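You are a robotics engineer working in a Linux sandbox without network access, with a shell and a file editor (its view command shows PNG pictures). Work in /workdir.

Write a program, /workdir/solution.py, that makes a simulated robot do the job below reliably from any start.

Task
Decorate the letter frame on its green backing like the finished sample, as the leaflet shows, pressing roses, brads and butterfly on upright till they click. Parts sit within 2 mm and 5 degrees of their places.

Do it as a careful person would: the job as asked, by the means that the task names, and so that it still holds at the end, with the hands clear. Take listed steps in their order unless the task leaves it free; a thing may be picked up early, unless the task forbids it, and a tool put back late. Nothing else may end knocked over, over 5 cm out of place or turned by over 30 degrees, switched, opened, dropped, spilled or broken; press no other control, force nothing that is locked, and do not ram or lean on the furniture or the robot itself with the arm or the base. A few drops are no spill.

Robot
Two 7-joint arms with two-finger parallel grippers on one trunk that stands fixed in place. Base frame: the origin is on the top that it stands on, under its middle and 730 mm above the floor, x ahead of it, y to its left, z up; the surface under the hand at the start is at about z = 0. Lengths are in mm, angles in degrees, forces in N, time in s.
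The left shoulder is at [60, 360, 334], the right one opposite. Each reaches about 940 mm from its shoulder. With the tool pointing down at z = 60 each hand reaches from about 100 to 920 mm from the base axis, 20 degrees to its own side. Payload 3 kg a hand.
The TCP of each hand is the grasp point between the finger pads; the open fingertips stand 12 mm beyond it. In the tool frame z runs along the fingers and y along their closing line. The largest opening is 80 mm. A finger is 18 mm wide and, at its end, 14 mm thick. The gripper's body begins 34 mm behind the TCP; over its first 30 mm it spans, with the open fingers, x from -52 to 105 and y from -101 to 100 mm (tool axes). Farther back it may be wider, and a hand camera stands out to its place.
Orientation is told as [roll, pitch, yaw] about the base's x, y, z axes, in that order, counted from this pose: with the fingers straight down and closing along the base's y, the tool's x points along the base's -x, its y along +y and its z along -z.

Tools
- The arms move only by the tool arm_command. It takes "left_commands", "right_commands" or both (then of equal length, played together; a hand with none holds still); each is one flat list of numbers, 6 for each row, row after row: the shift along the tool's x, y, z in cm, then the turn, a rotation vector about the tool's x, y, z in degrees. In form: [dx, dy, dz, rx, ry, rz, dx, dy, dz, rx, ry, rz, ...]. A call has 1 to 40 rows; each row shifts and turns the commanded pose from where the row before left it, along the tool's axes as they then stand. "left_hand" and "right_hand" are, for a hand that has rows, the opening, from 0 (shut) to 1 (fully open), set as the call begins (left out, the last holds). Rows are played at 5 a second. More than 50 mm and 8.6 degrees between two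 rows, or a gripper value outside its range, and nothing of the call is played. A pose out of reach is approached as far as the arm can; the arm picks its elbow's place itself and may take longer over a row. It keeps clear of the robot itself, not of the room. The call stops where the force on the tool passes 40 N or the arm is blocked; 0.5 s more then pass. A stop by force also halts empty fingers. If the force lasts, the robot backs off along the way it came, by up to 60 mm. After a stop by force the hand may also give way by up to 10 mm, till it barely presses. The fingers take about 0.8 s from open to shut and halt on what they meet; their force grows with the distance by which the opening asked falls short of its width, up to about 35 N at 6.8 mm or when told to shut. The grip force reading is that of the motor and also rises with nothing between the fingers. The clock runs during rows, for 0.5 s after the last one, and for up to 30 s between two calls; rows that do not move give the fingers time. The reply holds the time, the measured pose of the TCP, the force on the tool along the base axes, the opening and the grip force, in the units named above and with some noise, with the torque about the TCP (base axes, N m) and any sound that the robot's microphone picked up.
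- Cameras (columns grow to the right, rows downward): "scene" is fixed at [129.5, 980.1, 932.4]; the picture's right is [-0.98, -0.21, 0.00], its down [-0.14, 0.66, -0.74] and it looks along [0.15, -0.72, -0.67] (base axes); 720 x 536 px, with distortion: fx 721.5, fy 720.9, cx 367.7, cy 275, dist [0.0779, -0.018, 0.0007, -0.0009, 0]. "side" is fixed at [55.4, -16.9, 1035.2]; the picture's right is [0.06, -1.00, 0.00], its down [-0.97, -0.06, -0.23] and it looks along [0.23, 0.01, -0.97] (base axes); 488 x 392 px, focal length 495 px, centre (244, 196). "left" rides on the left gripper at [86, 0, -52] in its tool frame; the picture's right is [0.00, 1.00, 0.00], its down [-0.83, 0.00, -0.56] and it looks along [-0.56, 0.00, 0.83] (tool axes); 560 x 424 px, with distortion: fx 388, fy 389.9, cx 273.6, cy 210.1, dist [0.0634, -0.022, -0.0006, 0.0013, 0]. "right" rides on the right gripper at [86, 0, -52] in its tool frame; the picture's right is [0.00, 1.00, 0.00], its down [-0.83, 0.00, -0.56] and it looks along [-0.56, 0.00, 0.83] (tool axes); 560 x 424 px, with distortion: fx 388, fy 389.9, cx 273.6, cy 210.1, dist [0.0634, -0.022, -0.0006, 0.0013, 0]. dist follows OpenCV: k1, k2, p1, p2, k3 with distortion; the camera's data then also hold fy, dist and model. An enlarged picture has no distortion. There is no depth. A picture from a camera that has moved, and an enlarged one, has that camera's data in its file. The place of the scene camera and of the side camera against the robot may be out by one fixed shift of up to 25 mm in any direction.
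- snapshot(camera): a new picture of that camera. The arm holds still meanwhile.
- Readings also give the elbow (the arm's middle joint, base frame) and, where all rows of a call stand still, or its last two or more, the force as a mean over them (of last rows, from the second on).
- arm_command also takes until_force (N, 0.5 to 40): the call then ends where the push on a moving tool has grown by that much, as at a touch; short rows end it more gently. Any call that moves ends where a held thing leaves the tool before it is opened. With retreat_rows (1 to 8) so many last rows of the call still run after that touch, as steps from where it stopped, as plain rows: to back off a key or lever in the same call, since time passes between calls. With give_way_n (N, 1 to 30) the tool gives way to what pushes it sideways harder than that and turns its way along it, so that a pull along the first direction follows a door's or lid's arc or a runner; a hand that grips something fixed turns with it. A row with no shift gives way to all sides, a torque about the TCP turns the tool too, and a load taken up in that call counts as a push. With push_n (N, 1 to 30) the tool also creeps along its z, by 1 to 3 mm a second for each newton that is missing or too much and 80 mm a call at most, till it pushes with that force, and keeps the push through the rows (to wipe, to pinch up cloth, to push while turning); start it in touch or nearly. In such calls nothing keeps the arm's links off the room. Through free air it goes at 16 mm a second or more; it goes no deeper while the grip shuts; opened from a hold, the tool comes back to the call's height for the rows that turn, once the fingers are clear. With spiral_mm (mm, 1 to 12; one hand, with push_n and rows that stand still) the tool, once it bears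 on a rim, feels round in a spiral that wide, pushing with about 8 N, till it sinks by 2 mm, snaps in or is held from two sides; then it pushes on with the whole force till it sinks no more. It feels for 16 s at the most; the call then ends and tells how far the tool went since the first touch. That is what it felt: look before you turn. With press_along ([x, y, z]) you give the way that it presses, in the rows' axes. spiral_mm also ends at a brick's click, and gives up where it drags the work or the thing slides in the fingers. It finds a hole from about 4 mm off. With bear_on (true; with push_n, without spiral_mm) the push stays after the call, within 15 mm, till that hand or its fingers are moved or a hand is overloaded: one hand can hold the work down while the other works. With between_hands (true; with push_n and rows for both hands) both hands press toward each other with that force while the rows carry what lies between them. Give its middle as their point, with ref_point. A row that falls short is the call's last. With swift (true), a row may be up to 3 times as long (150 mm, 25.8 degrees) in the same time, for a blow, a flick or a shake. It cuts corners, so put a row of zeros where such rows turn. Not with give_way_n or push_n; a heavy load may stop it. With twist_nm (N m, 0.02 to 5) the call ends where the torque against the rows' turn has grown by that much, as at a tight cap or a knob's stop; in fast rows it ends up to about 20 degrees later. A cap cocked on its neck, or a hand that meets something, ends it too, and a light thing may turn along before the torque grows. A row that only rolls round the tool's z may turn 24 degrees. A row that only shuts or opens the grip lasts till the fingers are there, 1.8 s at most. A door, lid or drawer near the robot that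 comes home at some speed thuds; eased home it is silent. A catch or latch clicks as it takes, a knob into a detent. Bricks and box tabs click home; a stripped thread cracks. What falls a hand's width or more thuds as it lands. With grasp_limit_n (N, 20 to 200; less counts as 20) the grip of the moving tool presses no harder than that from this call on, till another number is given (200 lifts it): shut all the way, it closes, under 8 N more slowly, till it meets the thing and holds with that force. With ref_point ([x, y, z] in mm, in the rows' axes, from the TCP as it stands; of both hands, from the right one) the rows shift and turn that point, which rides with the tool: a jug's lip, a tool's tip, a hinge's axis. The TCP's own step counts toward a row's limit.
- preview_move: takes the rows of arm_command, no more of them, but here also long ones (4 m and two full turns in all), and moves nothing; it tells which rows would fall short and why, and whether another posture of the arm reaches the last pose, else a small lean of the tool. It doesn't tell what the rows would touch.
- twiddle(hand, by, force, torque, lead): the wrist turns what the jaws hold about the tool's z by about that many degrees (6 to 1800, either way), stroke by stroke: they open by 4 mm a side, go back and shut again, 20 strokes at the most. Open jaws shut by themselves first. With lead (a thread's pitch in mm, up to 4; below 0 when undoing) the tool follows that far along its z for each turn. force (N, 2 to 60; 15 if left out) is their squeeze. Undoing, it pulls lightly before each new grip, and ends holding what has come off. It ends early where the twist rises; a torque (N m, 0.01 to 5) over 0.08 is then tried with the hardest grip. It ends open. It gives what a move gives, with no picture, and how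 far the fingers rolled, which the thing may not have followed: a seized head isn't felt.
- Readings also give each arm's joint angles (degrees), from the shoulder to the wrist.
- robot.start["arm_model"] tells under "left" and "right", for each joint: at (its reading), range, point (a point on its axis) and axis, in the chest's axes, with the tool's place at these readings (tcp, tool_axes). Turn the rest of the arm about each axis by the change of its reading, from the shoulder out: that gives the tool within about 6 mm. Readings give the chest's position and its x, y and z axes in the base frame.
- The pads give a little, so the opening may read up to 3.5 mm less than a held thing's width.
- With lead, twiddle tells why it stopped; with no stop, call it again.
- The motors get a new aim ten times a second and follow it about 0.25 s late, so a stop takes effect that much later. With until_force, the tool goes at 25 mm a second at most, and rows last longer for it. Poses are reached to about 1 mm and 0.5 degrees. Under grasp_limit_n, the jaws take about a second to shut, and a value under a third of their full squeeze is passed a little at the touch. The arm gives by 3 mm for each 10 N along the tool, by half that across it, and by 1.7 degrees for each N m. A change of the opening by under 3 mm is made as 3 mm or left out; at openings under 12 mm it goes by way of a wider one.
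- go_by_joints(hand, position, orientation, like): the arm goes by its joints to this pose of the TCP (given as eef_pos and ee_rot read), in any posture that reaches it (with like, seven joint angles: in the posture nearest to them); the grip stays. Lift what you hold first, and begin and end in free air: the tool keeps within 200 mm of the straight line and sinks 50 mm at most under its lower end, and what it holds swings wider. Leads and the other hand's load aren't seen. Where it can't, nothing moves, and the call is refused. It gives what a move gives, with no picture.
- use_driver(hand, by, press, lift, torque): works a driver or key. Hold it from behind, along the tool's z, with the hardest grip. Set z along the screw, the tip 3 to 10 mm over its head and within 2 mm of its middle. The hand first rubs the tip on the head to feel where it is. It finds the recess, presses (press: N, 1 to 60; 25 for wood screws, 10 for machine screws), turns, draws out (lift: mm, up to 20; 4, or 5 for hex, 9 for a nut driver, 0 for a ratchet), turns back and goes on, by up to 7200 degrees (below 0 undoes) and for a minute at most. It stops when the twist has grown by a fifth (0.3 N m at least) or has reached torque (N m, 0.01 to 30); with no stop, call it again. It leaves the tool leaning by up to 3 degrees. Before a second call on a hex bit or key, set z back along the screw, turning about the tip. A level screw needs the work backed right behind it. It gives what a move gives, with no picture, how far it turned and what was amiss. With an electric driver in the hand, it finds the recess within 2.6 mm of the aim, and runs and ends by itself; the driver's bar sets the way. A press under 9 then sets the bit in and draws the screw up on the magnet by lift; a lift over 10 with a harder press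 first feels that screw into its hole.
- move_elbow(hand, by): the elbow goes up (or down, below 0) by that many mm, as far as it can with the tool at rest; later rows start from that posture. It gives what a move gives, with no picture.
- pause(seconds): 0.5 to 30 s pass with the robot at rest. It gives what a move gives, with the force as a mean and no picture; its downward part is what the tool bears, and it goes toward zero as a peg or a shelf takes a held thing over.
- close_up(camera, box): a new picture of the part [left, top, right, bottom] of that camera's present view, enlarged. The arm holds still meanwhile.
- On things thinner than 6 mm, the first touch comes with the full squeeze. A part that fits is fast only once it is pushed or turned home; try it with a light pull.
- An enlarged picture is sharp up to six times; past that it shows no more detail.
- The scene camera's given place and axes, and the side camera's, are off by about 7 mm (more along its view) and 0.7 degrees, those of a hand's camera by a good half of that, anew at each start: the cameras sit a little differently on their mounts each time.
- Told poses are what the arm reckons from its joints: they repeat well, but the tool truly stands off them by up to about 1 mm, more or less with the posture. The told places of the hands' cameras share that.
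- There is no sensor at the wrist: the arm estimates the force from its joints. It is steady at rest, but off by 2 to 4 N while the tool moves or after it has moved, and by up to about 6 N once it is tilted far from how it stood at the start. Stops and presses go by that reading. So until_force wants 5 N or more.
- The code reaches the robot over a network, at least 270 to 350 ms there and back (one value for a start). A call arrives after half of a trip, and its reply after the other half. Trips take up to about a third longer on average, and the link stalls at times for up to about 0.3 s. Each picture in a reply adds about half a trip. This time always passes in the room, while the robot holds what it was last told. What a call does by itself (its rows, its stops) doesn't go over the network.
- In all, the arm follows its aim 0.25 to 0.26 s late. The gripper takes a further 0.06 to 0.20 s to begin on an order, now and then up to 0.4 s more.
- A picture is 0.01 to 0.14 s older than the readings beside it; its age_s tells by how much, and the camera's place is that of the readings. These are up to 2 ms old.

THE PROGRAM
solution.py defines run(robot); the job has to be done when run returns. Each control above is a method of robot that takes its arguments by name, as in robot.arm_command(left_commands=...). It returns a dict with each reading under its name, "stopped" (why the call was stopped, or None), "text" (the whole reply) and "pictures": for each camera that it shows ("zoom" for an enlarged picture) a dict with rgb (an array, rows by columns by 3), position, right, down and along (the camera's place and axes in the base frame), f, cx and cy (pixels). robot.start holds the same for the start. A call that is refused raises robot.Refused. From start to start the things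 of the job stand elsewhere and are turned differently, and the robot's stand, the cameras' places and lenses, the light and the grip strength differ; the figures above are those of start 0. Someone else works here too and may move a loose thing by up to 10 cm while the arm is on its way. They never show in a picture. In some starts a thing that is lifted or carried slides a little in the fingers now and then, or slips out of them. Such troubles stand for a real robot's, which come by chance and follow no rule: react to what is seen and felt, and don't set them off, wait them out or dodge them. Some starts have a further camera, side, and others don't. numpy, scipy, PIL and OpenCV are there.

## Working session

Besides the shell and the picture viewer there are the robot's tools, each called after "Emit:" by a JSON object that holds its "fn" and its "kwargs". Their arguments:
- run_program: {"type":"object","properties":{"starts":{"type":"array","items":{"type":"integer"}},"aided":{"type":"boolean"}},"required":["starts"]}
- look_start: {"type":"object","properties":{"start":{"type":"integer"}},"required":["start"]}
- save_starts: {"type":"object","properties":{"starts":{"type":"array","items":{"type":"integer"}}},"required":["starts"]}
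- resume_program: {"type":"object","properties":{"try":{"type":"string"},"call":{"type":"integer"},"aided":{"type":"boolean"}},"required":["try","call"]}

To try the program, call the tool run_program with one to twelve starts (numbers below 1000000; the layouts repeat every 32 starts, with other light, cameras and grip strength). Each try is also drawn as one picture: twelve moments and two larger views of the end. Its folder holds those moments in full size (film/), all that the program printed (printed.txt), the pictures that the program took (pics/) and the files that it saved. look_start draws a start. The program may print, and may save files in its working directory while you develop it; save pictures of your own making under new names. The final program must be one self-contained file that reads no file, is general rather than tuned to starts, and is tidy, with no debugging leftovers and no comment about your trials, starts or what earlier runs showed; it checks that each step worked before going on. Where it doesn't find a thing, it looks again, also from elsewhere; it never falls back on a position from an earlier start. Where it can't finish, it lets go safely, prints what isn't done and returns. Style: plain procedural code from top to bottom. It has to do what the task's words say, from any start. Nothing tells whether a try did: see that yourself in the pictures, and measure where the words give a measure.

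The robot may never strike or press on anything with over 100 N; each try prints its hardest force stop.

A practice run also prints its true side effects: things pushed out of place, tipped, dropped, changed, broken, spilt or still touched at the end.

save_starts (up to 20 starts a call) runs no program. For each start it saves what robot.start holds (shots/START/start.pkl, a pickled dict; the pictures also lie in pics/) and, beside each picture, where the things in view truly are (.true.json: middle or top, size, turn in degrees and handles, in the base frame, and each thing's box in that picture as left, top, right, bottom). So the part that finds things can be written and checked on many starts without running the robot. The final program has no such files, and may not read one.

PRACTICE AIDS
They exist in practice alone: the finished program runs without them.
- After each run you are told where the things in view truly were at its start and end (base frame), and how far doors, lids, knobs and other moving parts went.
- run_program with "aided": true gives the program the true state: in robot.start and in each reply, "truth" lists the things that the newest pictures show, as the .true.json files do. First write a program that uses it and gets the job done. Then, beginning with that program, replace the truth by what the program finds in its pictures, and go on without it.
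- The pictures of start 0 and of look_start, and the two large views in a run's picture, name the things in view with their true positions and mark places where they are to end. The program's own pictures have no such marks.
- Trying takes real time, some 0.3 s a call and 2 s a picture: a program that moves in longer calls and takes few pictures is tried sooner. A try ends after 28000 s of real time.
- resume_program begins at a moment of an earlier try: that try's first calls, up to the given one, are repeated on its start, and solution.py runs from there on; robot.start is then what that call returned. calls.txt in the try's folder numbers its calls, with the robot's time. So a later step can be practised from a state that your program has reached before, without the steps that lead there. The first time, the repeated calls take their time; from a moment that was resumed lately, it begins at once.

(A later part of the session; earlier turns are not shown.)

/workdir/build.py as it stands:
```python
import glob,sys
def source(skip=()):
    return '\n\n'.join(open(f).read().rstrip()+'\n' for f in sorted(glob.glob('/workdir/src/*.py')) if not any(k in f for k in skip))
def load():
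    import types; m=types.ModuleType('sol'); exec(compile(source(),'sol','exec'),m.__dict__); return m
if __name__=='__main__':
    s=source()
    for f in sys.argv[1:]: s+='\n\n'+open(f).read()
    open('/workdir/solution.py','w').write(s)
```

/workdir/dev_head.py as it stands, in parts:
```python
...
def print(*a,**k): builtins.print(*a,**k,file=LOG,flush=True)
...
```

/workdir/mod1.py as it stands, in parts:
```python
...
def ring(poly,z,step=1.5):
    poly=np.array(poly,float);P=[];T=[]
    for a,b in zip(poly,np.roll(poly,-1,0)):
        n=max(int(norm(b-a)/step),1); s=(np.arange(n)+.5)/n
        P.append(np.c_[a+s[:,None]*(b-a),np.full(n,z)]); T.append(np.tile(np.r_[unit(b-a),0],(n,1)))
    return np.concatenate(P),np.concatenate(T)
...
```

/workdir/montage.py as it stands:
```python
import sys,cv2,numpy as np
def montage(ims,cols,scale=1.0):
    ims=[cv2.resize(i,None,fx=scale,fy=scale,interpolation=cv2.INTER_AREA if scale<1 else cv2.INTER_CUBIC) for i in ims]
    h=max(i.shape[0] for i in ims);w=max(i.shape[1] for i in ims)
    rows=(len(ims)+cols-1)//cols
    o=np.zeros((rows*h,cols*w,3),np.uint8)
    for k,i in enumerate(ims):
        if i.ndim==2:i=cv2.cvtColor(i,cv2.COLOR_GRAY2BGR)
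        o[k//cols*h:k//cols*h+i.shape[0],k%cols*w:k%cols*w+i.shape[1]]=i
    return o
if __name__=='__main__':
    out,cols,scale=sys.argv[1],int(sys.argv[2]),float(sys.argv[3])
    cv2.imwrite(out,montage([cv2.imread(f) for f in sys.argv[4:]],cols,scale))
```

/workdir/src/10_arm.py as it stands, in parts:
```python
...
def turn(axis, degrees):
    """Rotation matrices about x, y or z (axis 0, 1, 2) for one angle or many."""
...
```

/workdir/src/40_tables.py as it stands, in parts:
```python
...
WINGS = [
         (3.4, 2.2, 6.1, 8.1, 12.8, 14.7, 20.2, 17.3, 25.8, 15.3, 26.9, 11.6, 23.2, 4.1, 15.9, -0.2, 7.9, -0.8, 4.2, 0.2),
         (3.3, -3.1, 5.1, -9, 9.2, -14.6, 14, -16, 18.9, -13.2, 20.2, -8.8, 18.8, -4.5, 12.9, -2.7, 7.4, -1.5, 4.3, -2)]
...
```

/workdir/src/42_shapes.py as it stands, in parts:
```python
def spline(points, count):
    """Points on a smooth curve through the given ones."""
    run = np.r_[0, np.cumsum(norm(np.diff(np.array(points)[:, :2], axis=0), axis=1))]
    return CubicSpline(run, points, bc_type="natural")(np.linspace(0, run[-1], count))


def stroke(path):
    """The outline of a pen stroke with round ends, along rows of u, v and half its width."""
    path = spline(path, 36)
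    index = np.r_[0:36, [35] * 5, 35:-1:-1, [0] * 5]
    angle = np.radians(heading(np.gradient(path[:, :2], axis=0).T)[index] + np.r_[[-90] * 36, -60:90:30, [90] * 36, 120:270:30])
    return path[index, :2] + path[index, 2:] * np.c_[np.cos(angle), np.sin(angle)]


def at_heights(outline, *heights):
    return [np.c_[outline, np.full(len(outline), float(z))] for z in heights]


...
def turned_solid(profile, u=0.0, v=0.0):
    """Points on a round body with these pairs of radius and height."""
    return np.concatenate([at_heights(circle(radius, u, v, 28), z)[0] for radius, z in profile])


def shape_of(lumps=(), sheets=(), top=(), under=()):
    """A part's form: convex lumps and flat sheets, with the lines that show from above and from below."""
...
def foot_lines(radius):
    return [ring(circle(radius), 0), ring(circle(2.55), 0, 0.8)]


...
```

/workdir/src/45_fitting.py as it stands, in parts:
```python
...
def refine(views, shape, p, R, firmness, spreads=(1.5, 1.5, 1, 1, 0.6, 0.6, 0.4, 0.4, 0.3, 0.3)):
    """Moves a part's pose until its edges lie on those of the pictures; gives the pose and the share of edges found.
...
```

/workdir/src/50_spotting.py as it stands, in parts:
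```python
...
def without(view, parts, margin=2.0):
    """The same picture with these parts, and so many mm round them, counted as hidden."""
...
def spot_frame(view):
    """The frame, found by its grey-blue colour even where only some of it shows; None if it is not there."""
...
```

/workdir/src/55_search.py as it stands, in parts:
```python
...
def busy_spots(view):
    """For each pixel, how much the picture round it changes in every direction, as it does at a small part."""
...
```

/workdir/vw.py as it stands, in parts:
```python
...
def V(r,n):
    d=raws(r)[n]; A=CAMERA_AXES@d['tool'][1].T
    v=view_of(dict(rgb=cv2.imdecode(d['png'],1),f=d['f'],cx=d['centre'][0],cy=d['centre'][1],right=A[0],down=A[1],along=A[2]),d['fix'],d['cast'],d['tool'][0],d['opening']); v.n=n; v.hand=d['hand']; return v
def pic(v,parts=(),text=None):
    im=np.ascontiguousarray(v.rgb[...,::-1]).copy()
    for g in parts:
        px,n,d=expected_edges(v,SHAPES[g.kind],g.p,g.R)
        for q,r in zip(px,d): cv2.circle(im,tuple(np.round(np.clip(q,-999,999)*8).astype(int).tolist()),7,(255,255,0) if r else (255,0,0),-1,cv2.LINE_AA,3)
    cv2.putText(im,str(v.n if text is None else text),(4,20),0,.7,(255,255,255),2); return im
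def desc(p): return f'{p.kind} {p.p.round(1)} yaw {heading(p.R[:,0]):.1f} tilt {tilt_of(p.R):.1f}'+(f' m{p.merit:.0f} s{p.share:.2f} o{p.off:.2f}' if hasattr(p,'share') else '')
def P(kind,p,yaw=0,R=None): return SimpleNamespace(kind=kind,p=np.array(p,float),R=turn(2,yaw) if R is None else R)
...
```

```bash
cd /workdir; sed -n '/^plan frame/,$p' runs/014_start38/log.txt | grep -v '^  \[' | cut -c1-200 | head -110
```

```text
plan frame right [384.4,159.2,20.9] yaw -7 lean 0 w 42 cost 36.0 direct
Setback with the frame: the frame is not where it was seen
plan frame right [334.2,242.0,21.3] yaw -97 lean 1 w 44 cost 1.7 direct
plan frame right [333.8,242.8,19.9] yaw -97 lean 0 w 44 cost -2.3 direct
measure [41, 42] frame [393.8,239.1,6.2] yaw 173.0 tilt 0.3 s0.92 moved [-0.09,-0.29,-0.1] [0.2,-0.1,0.1]
plan frame right [333.7,242.4,19.7] yaw -97 lean 0 w 44 cost -2.3 direct
hold 43 frame shift [-1.27,-0.01,-0.13] turn [-0.6,-1.2,0.4] s0.71 at [3.1,60.0,13.2] axis [0.018,-0.012,-1.0]
base [44] backing [349.28,-104.8,14.44] -90.16 moved [-0.17,0.04,0.44]
base [44, 45] backing [349.67,-104.95,14.05] -89.95 moved [0.39,-0.15,-0.4]
hold 46 frame shift [0.54,-0.14,0.23] turn [0.7,1.1,-0.3] s0.93 at [3.7,59.9,13.5] axis [-0.001,0.0,-1.0]
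measure [47, 48] frame [349.7,-105.3,14.1] yaw -89.9 tilt 0.0 s0.88 moved [-0.44,0.31,-0.35] [0.2,-0.2,0.1]
SEAT frame [0. 0. 0.] t 165.9 call 112 OK ('[0.32,0.06,0.04]', '[0.0,0.1,0.1]', np.float64(0.88))
plan curled swirl right [405.7,-347.9,21.4] yaw 35 lean -1 w 12.3 cost 2.0 direct
ident 49 1 [390.0,-347.0,6.0] curled swirl [390.2,-346.7,6.2] yaw 81.0 tilt 2.6 m119 s0.92 o0.05
plan curled swirl right [406.3,-348.0,21.4] yaw 35 lean -2 w 12.3 cost -2.1 direct
measure [49, 50] curled swirl [390.2,-347.1,6.6] yaw 81.2 tilt 0.4 s0.88 moved [0.02,-0.45,0.44] [-2.2,0.5,0.3]
plan curled swirl right [406.4,-347.8,21.7] yaw 35 lean 0 w 12.3 cost -2.2 direct
hold 51 curled swirl shift [0.61,-0.33,0.12] turn [0.5,0.6,-1.1] s0.82 at [13.9,9.5,14.7] axis [-0.013,0.008,-1.0]
base [52] frame [349.7,-105.37,13.82] -89.92 moved [-0.03,-0.1,-0.28]
base [52, 53] frame [349.69,-105.37,13.66] -89.93 moved [-0.01,0.01,-0.15]
hold 54 curled swirl shift [-0.05,0.04,0.04] turn [-0.1,-0.2,0.2] s0.90 at [13.8,9.5,14.8] axis [-0.01,0.006,-1.0]
measure [55, 56] curled swirl [419.3,-40.1,22.2] yaw -90.4 tilt 1.3 s0.85 moved [-0.19,-0.51,-0.43] [-1.2,0.4,-0.4]
SEAT curled swirl [-65.  70.   8.] t 211.6 call 144 OK ('[-0.17,-0.28,0.35]', '[-0.5,-1.1,-0.5]', np.float64(0.85))
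plan long swirl right [425.7,-432.2,20.9] yaw -16 lean -1 w 12.6 cost 8.8 direct
ident 57 1 [427.0,-424.0,6.0] long swirl [428.2,-424.0,5.9] yaw -100.1 tilt 0.9 m117 s0.88 o0.05
plan long swirl right [426.6,-432.4,20.8] yaw -16 lean -1 w 12.6 cost 4.8 direct
measure [57, 58] long swirl [428.3,-424.2,5.6] yaw -100.0 tilt 0.5 s0.88 moved [0.05,-0.11,-0.3] [-0.2,0.4,0.1]
plan long swirl right [426.8,-432.4,20.6] yaw -16 lean -1 w 12.6 cost 4.8 direct
hold 59 long swirl shift [0.14,-0.31,-0.12] turn [-0.4,-0.0,0.5] s0.90 at [1.1,8.1,14.4] axis [0.0,-0.006,-1.0]
base [60] frame [350.06,-105.35,13.76] -89.78 moved [0.36,0.02,0.09]
base [60, 61] frame [349.97,-105.35,13.71] -89.79 moved [-0.09,-0.0,-0.04]
hold 62 long swirl shift [0.15,-0.0,-0.17] turn [0.1,0.3,-0.1] s0.93 at [1.3,8.1,14.2] axis [-0.006,-0.006,-1.0]
measure [63, 64] long swirl [290.7,-170.9,21.6] yaw -89.7 tilt 0.9 s0.82 moved [0.46,-0.17,-0.22] [-0.2,-0.4,-0.3]
SEAT long swirl [ 65. -60.   8.] t 257.6 call 176 OK ('[0.33,0.5,-0.0]', '[0.6,0.1,0.1]', np.float64(0.82))
plan letter right [417.2,-272.7,27.2] yaw -9 lean -2 w 45.6 cost 1.4 direct
ident 65 1 [413.0,-275.0,6.0] None
ident 65 11 [413.0,-275.0,6.0] None
Setback with the letter: the letter is not where it was seen
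ident 67 11 [375.0,-253.0,6.0] letter [414.4,-270.0,6.4] yaw -98.0 tilt 1.6 m217 s0.89 o0.08
ident 68 11 [479.0,-465.0,0.0] None
plan letter left [419.0,-270.7,27.6] yaw -8 lean 2 w 45.6 cost 2.0 direct
ident 69 1 [415.0,-270.0,6.0] None
ident 69 11 [415.0,-270.0,6.0] None
Setback with the letter: the letter is not where it was seen
ident 71 11 [407.0,-268.0,6.0] letter [414.5,-269.6,6.9] yaw -98.0 tilt 0.4 m251 s0.89 o0.03
plan letter left [418.5,-270.1,28.2] yaw 172 lean 0 w 45.6 cost 2.2 direct
ident 72 1 [414.0,-270.0,6.0] letter [414.2,-270.1,6.6] yaw -98.0 tilt 0.5 m227 s0.91 o0.08
plan letter left [418.4,-270.7,27.8] yaw 172 lean -1 w 45.6 cost -2.8 direct
measure [72, 73] letter [414.2,-270.2,6.1] yaw -98.0 tilt 0.1 s0.89 moved [-0.07,-0.02,-0.46] [-0.0,-0.4,-0.0]
plan letter left [418.2,-270.7,27.4] yaw 172 lean 0 w 45.6 cost -2.8 direct
hold 74 letter shift [0.79,-0.0,0.03] turn [-0.3,0.1,-0.1] s0.90 at [-2.6,0.0,21.5] axis [-0.005,-0.004,-1.0]
base [75] backing [349.67,-105.06,14.18] -89.92 moved [0.0,-0.11,0.13]
base [75, 76] backing [349.67,-105.09,14.07] -89.97 moved [0.0,-0.03,-0.1]
hold 77 letter shift [-0.14,-0.0,0.03] turn [0.0,-0.1,-0.0] s0.86 at [-2.8,0.0,21.5] axis [-0.004,-0.004,-1.0]
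measure [78, 79] letter [349.9,-105.2,14.8] yaw -90.1 tilt 0.0 s0.77 moved [-0.25,0.27,0.86] [0.2,-0.2,0.0]
SEAT letter [0. 0. 0.] t 334.6 call 228 OK ('[0.1,0.18,0.72]', '[0.1,0.1,-0.1]', np.float64(0.77))
plan butterfly left [186.5,254.8,24.0] yaw -10 lean 53 w 26.5 cost 19.0 STAGE
ident 80 1 [182.0,254.0,6.0] butterfly [181.5,253.6,5.5] yaw 171.2 tilt 2.3 m88 s0.70 o0.10
plan butterfly left [185.9,254.8,23.4] yaw -12 lean 53 w 26.5 cost 14.9 STAGE
measure [80, 81] butterfly [180.6,253.2,3.1] yaw 171.7 tilt 4.6 s0.79 moved [-0.87,-0.47,-2.4] [-2.0,2.4,0.5]
plan butterfly left [183.5,255.3,21.3] yaw -13 lean 46 w 26.5 cost 15.8 STAGE
hold 82 butterfly shift [-1.01,-0.51,-1.2] turn [-0.9,-3.1,-0.6] s0.77 at [-12.9,-1.5,13.5] axis [0.747,-0.018,-0.664]
plan butterfly left [246.6,194.7,25.4] yaw -29 lean 45 w 26.5 cost 24.5 STAGE
ident 83 1 [244.0,195.0,6.0] butterfly [243.8,197.5,5.7] yaw 150.8 tilt 1.2 m95 s0.80 o0.19
ident 83 11 [244.0,195.0,6.0] butterfly [243.8,197.5,5.7] yaw 150.8 tilt 1.2 m95 s0.80 o0.19
plan butterfly left [246.6,197.6,24.0] yaw -30 lean 46 w 26.5 cost 20.3 STAGE
measure [83, 84] butterfly [244.3,197.5,4.2] yaw 150.8 tilt 1.6 s0.80 moved [0.46,0.03,-1.49] [1.3,-2.5,-0.0]
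plan butterfly left [246.3,197.2,22.6] yaw -28 lean 44 w 26.5 cost 20.3 STAGE
hold 85 butterfly shift [-0.79,1.27,-0.72] turn [0.3,-4.3,-2.1] s0.81 at [-13.4,0.3,14.5] axis [0.759,-0.021,-0.651]
plan butterfly left [306.0,166.3,24.1] yaw 3 lean 45 w 26.5 cost 30.2 STAGE
ident 86 1 [304.0,165.0,6.0] butterfly [302.3,165.8,5.5] yaw -179.8 tilt 2.8 m106 s0.81 o0.15
plan butterfly left [304.0,166.1,23.9] yaw 3 lean 44 w 26.5 cost 26.3 STAGE
measure [86, 87] butterfly [302.4,165.2,4.1] yaw -179.4 tilt 1.1 s0.82 moved [0.13,-0.56,-1.35] [-2.4,0.1,0.3]
plan butterfly left [304.1,166.3,22.5] yaw 1 lean 44 w 26.5 cost 26.2 STAGE
hold 88 butterfly shift [-0.87,-0.28,-0.83] turn [-0.8,-5.0,-2.3] s0.82 at [-13.0,-1.1,13.7] axis [0.766,-0.04,-0.642]
plan butterfly left [351.6,179.1,25.0] yaw -27 lean 45 w 26.5 cost 36.2 STAGE
ident 89 1 [349.0,180.0,6.0] butterfly [348.2,181.7,5.5] yaw 150.6 tilt 2.2 m116 s0.84 o0.14
plan butterfly left [350.3,180.9,23.8] yaw -27 lean 45 w 26.5 cost 32.2 STAGE
measure [89, 90] butterfly [348.7,181.6,4.8] yaw 150.5 tilt 3.3 s0.82 moved [0.54,-0.1,-0.65] [-0.8,-2.1,-0.1]
plan butterfly left [350.1,181.1,23.3] yaw -27 lean 43 w 26.5 cost 32.2 STAGE
hold 91 butterfly shift [-0.52,1.31,-0.36] turn [0.9,-7.2,-1.8] s0.81 at [-13.2,0.3,14.2] axis [0.788,-0.012,-0.615]
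plan butterfly left [395.6,150.9,21.8] yaw 122 lean 0 w 26.5 cost 37.3 direct
ident 92 1 [395.0,150.0,6.0] butterfly [393.0,151.7,5.6] yaw 120.0 tilt 2.8 m110 s0.77 o0.06
plan butterfly left [393.7,153.0,21.1] yaw 120 lean 3 w 26.5 cost 34.2 direct
measure [92, 93] butterfly [392.4,152.5,4.3] yaw 119.9 tilt 1.0 s0.77 moved [-0.54,0.76,-1.24] [2.1,1.6,-0.1]
plan butterfly left [393.6,153.2,19.8] yaw 120 lean 0 w 26.5 cost 34.0 direct
hold 94 butterfly shift [-1.21,-0.1,-0.72] turn [1.3,0.3,-0.1] s0.75 at [-1.0,0.8,14.5] axis [-0.002,0.024,-1.0]
base [95] frame [349.99,-105.0,13.98] -89.73 moved [0.02,0.35,0.27]
base [95, 96] frame [350.0,-105.03,13.75] -89.75 moved [0.01,-0.03,-0.23]
hold 97 butterfly shift [0.17,-0.08,-0.41] turn [-0.4,-0.5,0.1] s0.80 at [-0.8,0.8,14.1] axis [0.007,0.017,-1.0]
measure [98, 99] butterfly [430.9,-105.4,21.4] yaw -89.4 tilt 2.7 s0.77 moved [-0.7,0.67,0.38] [1.6,-2.6,0.4]
SEAT butterfly [ 0. 81.  8.] t 509.8 call 340 OK ('[0.76,-0.07,-0.36]', '[2.4,1.2,0.4]', np.float64(0.77))
plan collar left [226.5,-384.4,23.1] yaw 39 lean 45 w 48.5 cost 18.7 STAGE
ident 100 1 [226.0,-387.0,6.0] collar [226.3,-386.7,6.5] yaw 55.3 tilt 1.1 m167 s0.94 o0.02
plan collar left [226.7,-383.3,23.4] yaw 38 lean 46 w 48.5 cost 14.7 STAGE
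measure [100, 101] collar [226.3,-387.0,6.2] yaw 55.4 tilt 0.8 s0.90 moved [-0.02,-0.22,-0.35] [-0.2,-0.4,0.0]
plan collar left [226.6,-383.5,23.0] yaw 37 lean 46 w 48.5 cost 14.7 STAGE
hold 102 collar shift [0.25,-0.71,0.54] turn [4.8,-5.2,9.6] s0.72 at [-10.9,-3.9,13.6] axis [0.754,0.179,-0.632]
plan collar left [350.9,-341.7,22.1] yaw -45 lean -10 w 48.5 cost 1.4 direct
ident 103 1 [350.0,-345.0,6.0] collar [349.3,-344.9,6.7] yaw 45.9 tilt 0.7 m165 s0.93 o0.02
plan collar left [350.9,-343.1,20.7] yaw -44 lean -1 w 48.5 cost -3.0 direct
measure [103, 104] collar [349.6,-345.3,5.7] yaw 45.8 tilt 1.1 s0.88 moved [0.27,-0.34,-1.02] [-0.4,-0.1,-0.1]
plan collar left [351.1,-343.3,19.7] yaw -44 lean -1 w 48.5 cost -3.0 direct
hold 105 collar shift [-0.65,-0.05,0.32] turn [-0.8,0.3,-1.5] s0.67 at [-0.7,-2.5,14.0] axis [-0.007,-0.014,-1.0]
base [106] frame [349.14,-105.59,14.46] -89.93 moved [-0.85,-0.56,0.71]
base [106, 107] frame [349.36,-105.53,13.7] -89.94 moved [0.22,0.06,-0.77]
hold 108 collar shift [-0.91,0.09,0.59] turn [-0.3,-0.5,0.2] s0.64 at [-1.6,-2.4,14.6] axis [0.002,-0.019,-1.0]
measure [109, 110] collar [388.3,-165.5,22.3] yaw 52.9 tilt 0.3 s0.85 moved [-1.22,0.86,1.31] [-0.2,-0.0,-1.2]
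SEAT collar [60. 40.  8.] t 580.2 call 390 OK ('[0.03,-1.14,0.72]', '[0.1,-0.4,-1.2]', np.float64(0.85))
plan collar left [282.7,-260.7,20.3] yaw -114 lean 1 w 48.5 cost 1.0 direct
```

```bash
cd /workdir; sed -n '/^plan frame/,$p' runs/014_start42/log.txt | cut -c1-220 | head -32
```

```text
plan frame right [347.5,339.4,20.6] yaw 89 lean 0 w 44 cost 36.0 direct
  [74] t111.2 go_ r [354.9,182.1,302.5] [1.4,13.3,94.5] F[0.8,-1.0,2.1] o79.9/0.1 [41,23,26,92,-15,80,-23]  
  [75] t113.3 go_ r [349.1,369.1,150.7] [0.4,0.2,89.4] F[-0.9,-0.3,3.6] o79.9/0.1 [58,60,19,54,-17,69,-15]  
  [76] t114.4 arm r [349.3,369.0,151.1] [0.4,0.1,89.4] F[-0.9,-0.2,3.7] o79.9/0.1   
plan frame left [343.2,626.6,19.8] yaw 0 lean 0 w 44 cost 2.2 direct
REFUSED go_by_joints it found no way there; nothing moved {'hand': 'right', 'position': [578.0374180315105, 105.10691890999064, 313.96454624016576], 'orientation': [-5.138688789603794, 9.760635597707783, 69.7621280882654
Setback with the frame: the arm refused a move: it found no way there; nothing moved
plan frame left [420.3,686.5,19.8] yaw -90 lean 0 w 42 cost 2.2 direct
REFUSED go_by_joints it found no way there; nothing moved {'hand': 'right', 'position': [576.5385293945152, 63.26940523049904, 312.8110745372643], 'orientation': [-6.939868901839652, 9.573773014576492, 53.72471400503969]
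Setback with the frame: the arm refused a move: it found no way there; nothing moved
plan frame left [262.3,686.8,19.6] yaw -90 lean 0 w 50 cost 3.1 direct
  [80] t118.0 go_ r [568.4,96.4,293.6] [-3.3,9.5,55.5] F[-1.6,1.2,0.9] o79.9/0.1 [36,32,11,77,-11,80,-8]  
  [81] t121.2 go_ r [512.2,-263.9,568.5] [0.0,0.2,11.8] F[-0.4,1.0,2.0] o79.9/0.0 [12,-15,0,100,0,95,0]  
  [82] t124.0 go_ l [500.3,535.9,340.4] [-0.2,-0.5,-51.3] F[0.9,-0.9,-0.6] o79.9/0.1 [-22,-13,0,132,1,61,-74]  
  [83] t126.8 go_ l [262.0,657.2,149.2] [0.1,-0.2,-90.2] F[1.5,-1.2,0.5] o79.9/0.1 [-58,-11,2,163,1,27,-147]  
  [84] t127.8 arm l [262.4,657.2,149.4] [0.1,-0.2,-90.2] F[1.5,-1.2,0.5] o79.9/0.1   
Setback with the frame: the frame is not where it was seen
plan frame left [407.7,416.2,22.9] yaw 0 lean 1 w 42 cost 1.0 direct
  [86] t131.4 go_ l [376.1,554.9,151.5] [-0.1,0.4,-45.0] F[1.9,-1.2,-0.5] o79.9/0.0 [-27,-9,-5,161,-2,28,-75]  
  [87] t134.3 go_ l [438.5,413.3,152.3] [1.3,0.8,-0.1] F[0.4,-0.2,-0.6] o79.9/0.1 [3,-8,-11,159,-6,29,-3]  
  [88] t135.3 arm l [438.5,413.4,152.3] [1.2,0.8,-0.2] F[0.4,-0.4,-0.6] o79.9/0.1   
plan frame left [411.7,415.8,19.1] yaw 0 lean 5 w 42 cost -3.2 direct
  [90] t137.9 arm l [413.5,414.0,64.0] [1.9,5.5,-0.1] F[0.1,-2.4,-0.4] o51.0/0.0  {'left_hand': 0.64} 
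measure [43, 44] frame [407.9,335.1,5.4] yaw -0.4 tilt 0.2 s0.86 moved [-2.37,-0.21,2.71] [-1.9,-5.4,-0.4]
plan frame left [408.5,416.1,19.2] yaw 0 lean 0 w 42 cost -3.1 direct
  [92] t140.0 arm l [408.1,416.2,64.2] [0.2,-0.1,-0.2] F[0.3,-0.3,0.0] o51.0/0.1  {'left_hand': 0.64} 
  [93] t142.6 arm l [408.8,416.0,19.7] [0.2,0.0,-0.2] F[2.3,-0.2,0.5] o51.0/0.0  {'until_force': 8.0} 
  [94] t145.7 arm l [408.6,416.1,19.3] [0.3,-0.1,-0.2] F[0.8,0.6,-0.2] o41.8/23.0  {'grasp_limit_n': 25.0, 'left_hand': 0.0} 
hold 45 frame shift [-0.08,0.06,-0.07] turn [-0.1,0.0,-0.0] s0.93 at [0.3,-81.0,13.4] axis [-0.001,0.0,-1.0]
  [96] t147.7 arm l [408.3,416.4,44.5] [0.4,-0.1,-0.1] F[1.4,-0.3,-0.8] o41.8/24.0   
  [97] t149.3 arm l [428.7,415.3,145.4] [0.4,0.0,-0.2] F[1.2,-0.5,-0.9] o41.8/23.1   
  [98] t151.1 go_ l [438.9,164.1,147.7] [-0.7,7.8,-55.1] F[0.0,0.5,-1.8] o41.8/23.7 [20,2,8,146,-5,39,-23]  
```

```bash
cd /workdir; f=runs/014_start38/log.txt; for k in "hold 46" "hold 54" "hold 97" "hold 108"; do grep -A9 "^$k " $f | grep '^  \[' | head -7| cut -c1-330; echo; done; sed -n '/call 390/,$p' $f | grep -v '^  \[' | cut -c1-170 | head -32;  grep -A12 "^hold 45 " runs/014_start42/log.txt | tail -9 | cut -c1-200
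```

```text
  [100] t152.3 arm r [354.2,-164.5,39.6] [-0.2,-0.2,0.0] F[-1.1,0.5,-0.6] o43.6/20.0  {'until_force': 12} 
  [101] t153.5 arm r [354.2,-164.0,39.9] [0.3,0.2,0.0] F[0.1,1.4,-1.8] o43.6/20.9   
  [102] t154.7 arm r [354.1,-164.1,39.4] [0.1,-0.3,0.0] F[-1.8,-0.8,-1.7] o43.6/21.2   
  [103] t155.9 arm r [354.1,-164.1,39.4] [0.1,-0.3,0.0] F[-1.9,-0.8,-1.8] o43.6/20.4   
  [104] t157.1 arm r [355.1,-164.3,39.8] [-0.4,0.3,0.0] F[-0.9,-0.3,0.3] o43.6/20.5   
  [105] t159.1 arm r [354.9,-164.8,28.1] [-0.1,0.1,0.0] F[-2.1,-0.7,-0.4] o43.6/21.0  {'until_force': 8.0} 
  [106] t160.7 arm r [355.0,-164.7,27.6] [-0.1,0.1,0.0] F[-2.6,0.2,0.2] o49.8/0.1  {'right_hand': 0.62} 

  [132] t198.1 arm r [404.3,-42.4,45.8] [0.2,-0.6,-136.9] F[-3.0,1.2,0.6] o11.9/20.3  {'until_force': 12} 
  [133] t199.3 arm r [403.1,-42.2,45.6] [0.4,-0.4,-137.4] F[-0.9,1.7,0.4] o11.9/21.1   
  [134] t200.5 arm r [404.3,-41.5,46.7] [0.4,-0.4,-136.9] F[-1.6,1.1,-1.1] o11.9/21.1   
  [135] t201.7 arm r [404.1,-42.7,45.5] [0.1,-0.6,-137.2] F[-3.1,-0.1,-1.7] o11.9/20.1   
  [136] t202.9 arm r [404.3,-41.4,45.3] [0.1,-0.6,-137.2] F[-3.2,1.7,-1.8] o11.9/20.0   
  [137] t204.5 arm r [404.0,-41.3,37.6] [0.1,-0.5,-137.2] F[-2.0,0.1,2.7] o11.9/20.1  {'until_force': 8.0} 
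  [138] t206.1 arm r [404.0,-41.7,36.0] [0.1,-0.5,-137.2] F[-0.9,0.3,0.5] o17.8/0.1  {'right_hand': 0.23} 

  [326] t490.8 arm l [429.7,-103.9,44.0] [1.2,0.3,-89.5] F[-0.7,3.6,0.4] o26.1/20.9  {'until_force': 12} 
  [327] t492.0 arm l [430.1,-103.8,45.0] [0.8,0.9,-89.5] F[-0.6,4.4,0.1] o26.1/20.7   
  [328] t493.1 arm l [429.7,-104.6,44.9] [1.2,0.3,-89.5] F[0.3,3.8,-0.9] o26.1/20.7   
  [329] t494.4 arm l [430.1,-103.7,44.9] [1.2,0.3,-89.5] F[-0.6,3.1,0.0] o26.1/20.9   
  [330] t495.6 arm l [429.9,-104.0,44.8] [0.7,0.4,-89.5] F[-0.6,3.1,-0.1] o26.1/20.5   
  [331] t497.2 arm l [430.7,-104.6,36.7] [0.9,0.3,-89.4] F[-0.8,1.5,5.3] o26.1/21.1  {'until_force': 8.0} 
  [332] t501.0 arm l [430.6,-105.1,35.0] [0.9,0.1,-89.5] F[-6.7,9.4,27.7] o26.1/20.4  {'push_n': 28} heard: snap 

  [378] t566.3 arm l [389.5,-162.2,53.1] [-0.7,0.2,-37.1] F[-1.0,0.3,0.7] o44.2/4.6  {'until_force': 12} 
  [379] t567.5 arm l [390.4,-162.6,53.0] [-1.2,-0.1,-37.1] F[-1.4,0.7,0.5] o44.2/4.5   
  [380] t568.6 arm l [389.3,-162.2,52.9] [-1.2,-0.1,-37.1] F[-1.4,0.7,1.0] o44.2/4.4   
  [381] t569.9 arm l [389.7,-162.9,53.3] [-0.9,0.6,-37.1] F[-1.2,1.3,0.8] o44.2/4.3   
  [382] t571.0 arm l [389.5,-162.6,53.1] [-1.2,0.0,-37.1] F[-1.8,1.2,0.9] o44.2/5.2   
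  [383] t573.4 arm l [389.8,-163.3,35.4] [-1.1,-0.1,-37.1] F[1.7,0.3,2.1] o44.2/5.2  {'until_force': 8.0} 
  [384] t575.0 arm l [389.8,-163.3,35.4] [-1.2,-0.1,-37.1] F[1.3,0.3,2.2] o54.1/0.0  {'left_hand': 0.68} 

SEAT collar [60. 40.  8.] t 580.2 call 390 OK ('[0.03,-1.14,0.72]', '[0.1,-0.4,-1.2]', np.float64(0.85))
plan collar left [282.7,-260.7,20.3] yaw -114 lean 1 w 48.5 cost 1.0 direct
ident 111 1 [285.0,-262.0,6.0] collar [285.4,-261.1,6.6] yaw 11.7 tilt 0.8 m171 s0.95 o0.06
plan collar left [283.1,-259.9,20.6] yaw -114 lean -1 w 48.5 cost -3.0 direct
measure [111, 112] collar [285.4,-261.2,6.2] yaw 11.7 tilt 0.7 s0.92 moved [-0.03,-0.07,-0.42] [0.2,0.1,-0.1]
plan collar left [283.1,-260.0,20.2] yaw -114 lean -1 w 48.5 cost -3.0 direct
hold 113 collar shift [-0.13,0.0,0.53] turn [0.4,0.4,0.8] s0.65 at [-0.1,2.5,14.2] axis [-0.01,0.007,-1.0]
base [114] frame [348.54,-104.63,13.93] -89.99 moved [-0.82,0.9,0.23]
Setback with the collar: the arm did not get to its place
plan collar left [377.9,43.3,20.1] yaw -31 lean 0 w 48.5 cost 0.9 direct
ident 115 1 [379.0,45.0,6.0] None
ident 115 11 [379.0,45.0,6.0] None
Setback with the collar: the collar is not where it was seen
ident 118 11 [519.0,26.0,0.0] None
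ident 120 11 [515.0,-50.0,0.0] None
ident 121 11 [520.0,-118.0,0.0] None
ident 122 11 [495.0,-52.0,0.0] None
ident 128 11 [455.0,-466.0,0.0] None
ident 131 11 [517.0,-550.0,0.0] steel brad [526.6,-543.3,10.5] yaw -102.0 tilt 107.4 m14 s0.61 o0.19
ident 132 11 [516.0,-573.0,0.0] None
ident 133 11 [520.0,-505.0,0.0] None
ident 135 11 [260.0,-467.0,0.0] None
ident 136 11 [327.0,-465.0,6.0] None
ident 137 11 [172.0,-466.0,0.0] None
Setback with the collar: no collar was found
Traceback (most recent call last):
  File "solution.py", line 1588, in fill
    part = loose_part(job, seat.kind)
  File "solution.py", line 1167, in loose_part
    raise Setback(f"no {kind} was found")
<run_path>.Setback: no collar was found

  [99] t152.6 go_ l [430.4,-34.5,157.8] [0.1,0.1,-89.9] F[1.0,0.1,-1.2] o41.8/23.1 [32,14,15,129,-6,37,-39]  
  [100] t153.7 arm l [430.8,-34.7,157.8] [0.2,0.1,-89.8] F[0.5,-0.2,-1.2] o41.8/23.7   
Setback with the frame: the backing does not show where it should be
  [102] t156.5 go_ l [400.6,190.2,149.7] [0.0,0.0,-89.8] F[-0.8,-1.0,-1.9] o41.8/23.6 [29,-8,-2,160,-1,28,-63]  
  [103] t157.5 arm l [400.6,190.3,149.4] [0.0,0.0,-89.9] F[-0.7,-0.6,-2.0] o41.8/23.3   
  [104] t159.4 arm l [400.8,220.2,64.2] [0.0,0.0,-89.8] F[0.4,-0.6,-1.2] o41.8/23.6   
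  [105] t162.2 arm l [401.1,220.7,25.6] [-0.4,-0.3,-89.9] F[1.6,-0.6,-1.5] o41.8/23.5  {'until_force': 8.0} stopped in row 9 (left hand): the force on the tool changed by as much as was asked; the com
  [106] t163.8 arm l [400.8,220.6,25.5] [0.0,-0.2,-89.9] F[1.3,-0.8,-0.7] o47.6/0.1  {'left_hand': 0.6} 
  [107] t165.2 arm l [400.0,219.6,40.9] [0.6,-0.1,-89.9] F[0.6,-1.7,-0.2] o47.6/0.1   
```

```bash
cd /workdir; python3 - <<'E'
from vw import *
ims=[]
for r,n in (('014_start38',39),('014_start38',65),('014_start42',39),('014_start42',46),('014_start38',44),('014_start38',45)):
    v=V(r,n); im=pic(v); ims.append(im)
cv2.imwrite('v/a.png',montage(ims,3,.8))
E
```

```text
(no output)
```

View /workdir/v/a.png

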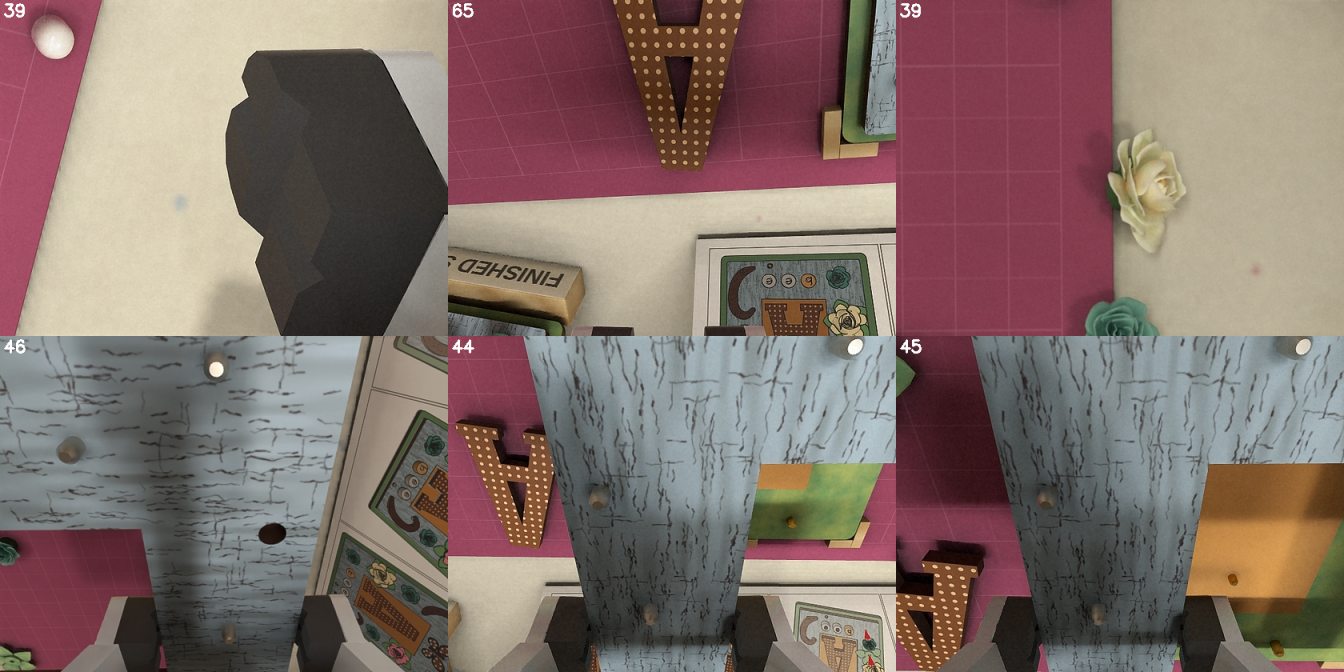

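```bash
cd /workdir; f=runs/014_start38/log.txt; grep -B3 -A16 "^hold 113" $f | cut -c1-420; python3 montage.py v/a.png 5 1.5 runs/014_start38/tiles/{043,046,094,097,098,099,105,108,109,113}_*.png; grep -n "^ident\|^plan" runs/014_start42/log.txt | sed -n '22,34p' | cut -c1-150
```

```text
  [396] t588.7 arm l [282.6,-259.3,65.5] [0.1,-0.9,-114.5] F[-0.1,1.0,1.6] o57.1/0.0  {'left_hand': 0.72} 
  [397] t591.3 arm l [282.9,-260.0,20.1] [0.1,-0.8,-114.5] F[1.6,0.6,1.5] o57.1/0.0  {'until_force': 8.0} 
  [398] t593.1 arm l [282.7,-259.8,19.7] [0.1,-0.9,-114.5] F[1.6,0.7,1.3] o44.6/4.7  {'left_hand': 0.54} 
hold 113 collar shift [-0.13,0.0,0.53] turn [0.4,0.4,0.8] s0.65 at [-0.1,2.5,14.2] axis [-0.01,0.007,-1.0]
  [400] t595.0 arm l [282.7,-260.1,44.4] [0.2,-0.9,-114.6] F[2.3,-0.2,0.2] o44.6/4.3   
  [401] t596.6 arm l [274.5,-277.0,145.3] [0.2,-0.9,-114.6] F[0.1,3.2,0.5] o44.6/4.4   
  [402] t598.6 go_ l [329.5,-73.7,165.7] [0.5,-0.6,-71.1] F[0.5,-0.2,2.1] o44.6/4.5 [38,9,20,136,-6,35,-9]  
  [403] t599.6 arm l [329.3,-74.1,165.6] [0.5,-0.4,-71.3] F[0.4,-0.1,2.2] o44.6/4.5   
base [114] frame [348.54,-104.63,13.93] -89.99 moved [-0.82,0.9,0.23]
  [405] t601.6 arm l [320.4,-46.5,86.0] [0.6,-0.5,-71.3] F[-0.5,1.8,0.3] o43.2/0.0   stopped in row 4 (left hand): the held thing left the tool; the commanded pose is now the measured one STOP
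Setback with the collar: the arm did not get to its place
  [406] t603.0 arm l [325.6,-65.7,145.2] [0.5,-0.5,-71.3] F[-0.4,2.1,0.3] o43.2/0.0   
  [407] t605.0 go_ l [403.4,28.8,150.4] [-0.2,-0.8,-29.8] F[-1.0,0.7,-0.6] o43.2/0.1 [32,6,11,142,-2,31,16]  
  [408] t606.0 arm l [403.2,28.4,150.3] [-0.1,-0.8,-30.0] F[-1.1,0.7,-0.6] o43.2/0.2   
  [409] t607.8 arm l [377.8,43.4,65.4] [-0.1,-0.8,-30.0] F[0.5,0.0,2.4] o43.2/0.0   
  [410] t610.4 arm l [377.7,43.3,20.1] [-0.1,-0.7,-30.0] F[0.6,1.5,0.9] o43.2/0.1  {'until_force': 8.0} 
  [411] t612.0 arm l [377.6,43.3,20.1] [-0.1,-0.8,-30.0] F[0.6,1.5,0.9] o54.1/0.1  {'left_hand': 0.68} 
  [412] t613.2 arm l [376.8,43.2,34.7] [-0.1,-0.8,-30.0] F[-1.5,2.4,0.0] o54.1/0.0   
  [413] t614.4 arm l [376.3,44.3,64.8] [-0.1,-0.8,-30.0] F[-0.1,0.0,1.6] o54.1/0.0   
  [414] t615.8 arm l [393.2,34.1,145.0] [-0.1,-0.8,-30.0] F[1.4,0.5,0.0] o54.1/0.1   
56:ident 36 11 [155.0,-201.0,0.0] None
59:ident 38 11 [172.0,-151.0,6.0] teal rose [171.0,-142.6,6.1] yaw -92.7 tilt 1.4 m90 s0.85 o0.03
60:ident 39 11 [162.0,-208.0,0.0] cream rose [167.6,-197.6,4.5] yaw -26.7 tilt 38.4 m62 s0.63 o0.01
61:ident 40 11 [179.0,-38.0,6.0] None
63:plan frame right [347.5,339.4,20.6] yaw 89 lean 0 w 44 cost 36.0 direct
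67:plan frame left [343.2,626.6,19.8] yaw 0 lean 0 w 44 cost 2.2 direct
70:plan frame left [420.3,686.5,19.8] yaw -90 lean 0 w 42 cost 2.2 direct
73:plan frame left [262.3,686.8,19.6] yaw -90 lean 0 w 50 cost 3.1 direct
80:plan frame left [407.7,416.2,22.9] yaw 0 lean 1 w 42 cost 1.0 direct
84:plan frame left [411.7,415.8,19.1] yaw 0 lean 5 w 42 cost -3.2 direct
87:plan frame left [408.5,416.1,19.2] yaw 0 lean 0 w 42 cost -3.1 direct
106:plan frame left [401.1,220.8,25.7] yaw -90 lean 0 w 42 cost 1.0 direct
109:plan frame left [317.9,152.6,22.9] yaw 178 lean -22 w 44 cost 25.9 STAGE
```

View /workdir/v/a.png

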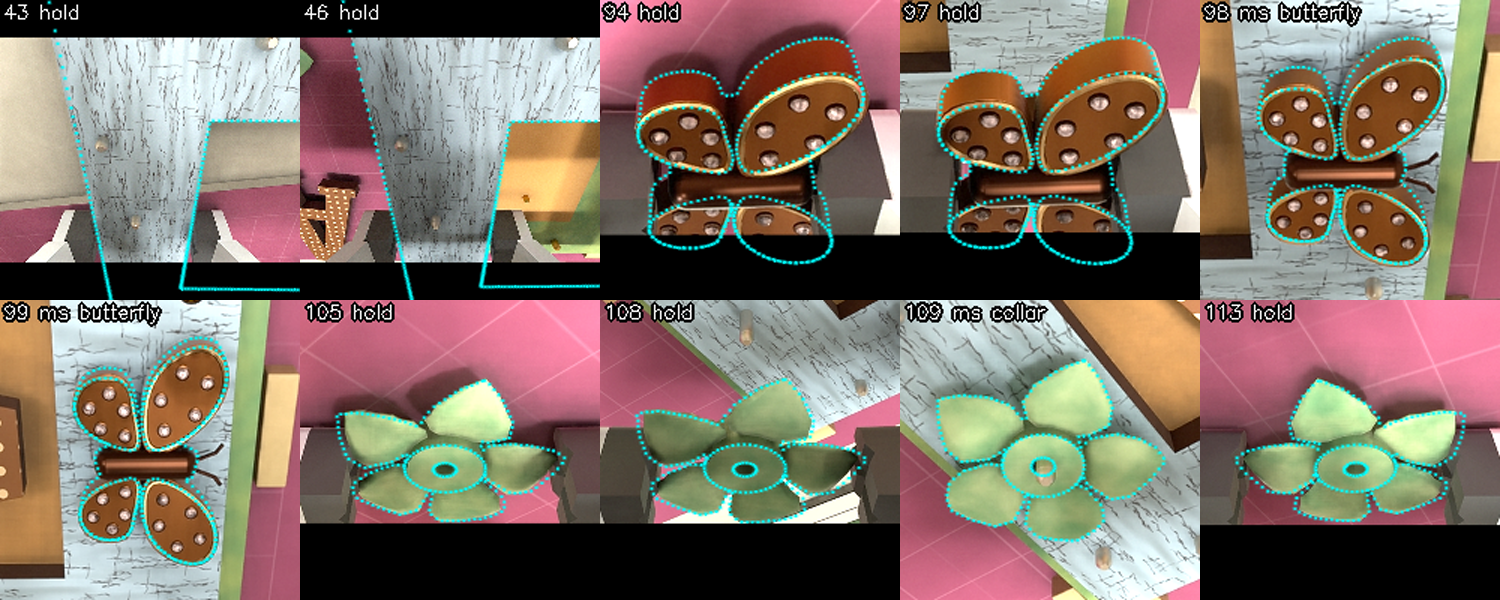

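```bash
cd /workdir; python3 - <<'E'
from vw import *
r='014_start38'
sets=[((92,93),(392.4,152.5,6),119.9),((83,84),(244.3,197.5,6),150.8),((86,87),(302.4,165.2,6),-179.4),((89,90),(348.7,181.6,6),150.5),((98,99),(430.9,-105.2,21.8),-89.4)]
VS=[[V(r,n) for n in s[0]] for s in sets]; H=V(r,94)
def mk(top,bot,ins,bt=12.7):
    wings = [spline(np.reshape(wing, (-1, 2)), 32) * (side, 1) for wing in WINGS for side in (1, -1)]
    body = np.concatenate(at_heights(stroke([(0, -8.8, 3.4), (0, 8.8, 3.4)])[::3], 8, bt))
    inner=[]
    for w in wings:
        g=ring(w,top); n=g[:,[4,3]]*[1,-1]; n*=np.sign(((g[:,:2]-g[:,:2].mean(0))*n).sum()); g[:,:2]-=ins*n; inner.append(g)
    return shape_of([np.concatenate(at_heights(wing, bot, top)) for wing in wings] + [body] + [turned_solid([(8.2, 0), (8.2, 6)])],top=inner, under=foot_lines(8.2))
for top,bot,ins in [(11.7,5,0),(11,5,0),(10.3,5,0),(11,6,0),(11,4,0),(10.5,4,0),(11.7,5,.6),(11,5,.6),(11,5,1),(11.7,6,1),(11,5,-.3)]:
    sh=mk(top,bot,ins); out=[]
    for vs,(ns,p,y) in zip(VS,sets):
        q,R,s=refine(vs,sh,np.array(p,float),turn(2,y),[0,0,.1,3,3,0]); out.append((q[2]-p[2],s))
        if ns[0]==92: q2,R2,s2=refine([H],sh,q,R,[0,0,30,3,3,0]); d=(q2-q)@H.tool[1]
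    out=np.array(out); print(top,bot,ins,'dz',out[:,0],'s',out[:,1].mean().round(3),'inhand',d,round(s2,2))
r='014_start42'
v=V(r,41); g=spot_frame(v); print(desc(g)); 
v2=without(v,[P('frame',(408,335,6),0)],1); g2=spot_frame(v2); print(g2 and desc(g2)); cv2.imwrite('v/a.png',np.hstack([pic(v,[g2] if g2 else []),pic(V('014_start38',116)),cv2.applyColorMap(np.uint8(np.clip(busy_spots(V('014_start38',116))*600,0,255)),cv2.COLORMAP_JET)]))
E
```

```text
11.7 5 0 dz [-1.67 -1.92 -2.01 -1.11 -0.43] s 0.747 inhand [-2.17 -0.15 -0.01] 0.69
11 5 0 dz [-1.23 -1.35 -1.36 -0.51 -0.04] s 0.743 inhand [-1.8  -0.11 -0.01] 0.67
10.3 5 0 dz [-0.51 -0.68 -0.72  0.03  0.02] s 0.74 inhand [-1.4  -0.15 -0.01] 0.58
11 6 0 dz [-1.2  -1.31 -1.3  -0.53 -0.86] s 0.736 inhand [-1.56 -0.14 -0.01] 0.6
11 4 0 dz [-0.89 -1.39 -1.35 -0.59  0.33] s 0.748 inhand [-2.37 -0.2  -0.02] 0.73
10.5 4 0 dz [-0.6  -0.96 -0.92 -0.19  0.68] s 0.747 inhand [-2.1  -0.06 -0.01] 0.68
11.7 5 0.6 dz [-0.51 -0.3  -0.57 -0.    0.13] s 0.771 inhand [-1.52 -0.17 -0.01] 0.74
11 5 0.6 dz [ 0.16  0.42 -0.06  0.59  0.75] s 0.764 inhand [-0.99 -0.21 -0.01] 0.73
11 5 1 dz [0.53 1.4  0.94 1.29 1.15] s 0.7 inhand [-0.87 -0.16 -0.01] 0.73
11.7 6 1 dz [-0.16  0.77  0.33  0.64  0.45] s 0.7 inhand [-0.7  -0.11 -0.01] 0.7
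11 5 -0.3 dz [-1.52 -1.6  -1.69 -0.88 -0.75] s 0.729 inhand [-2.1  -0.03 -0.01] 0.6
frame [407.6 335.4   4.9] yaw -0.3 tilt 0.8 m272 s0.82 o0.05
frame [339.3 686.6   6.1] yaw -90.1 tilt 0.2 m133 s0.85 o0.17
```

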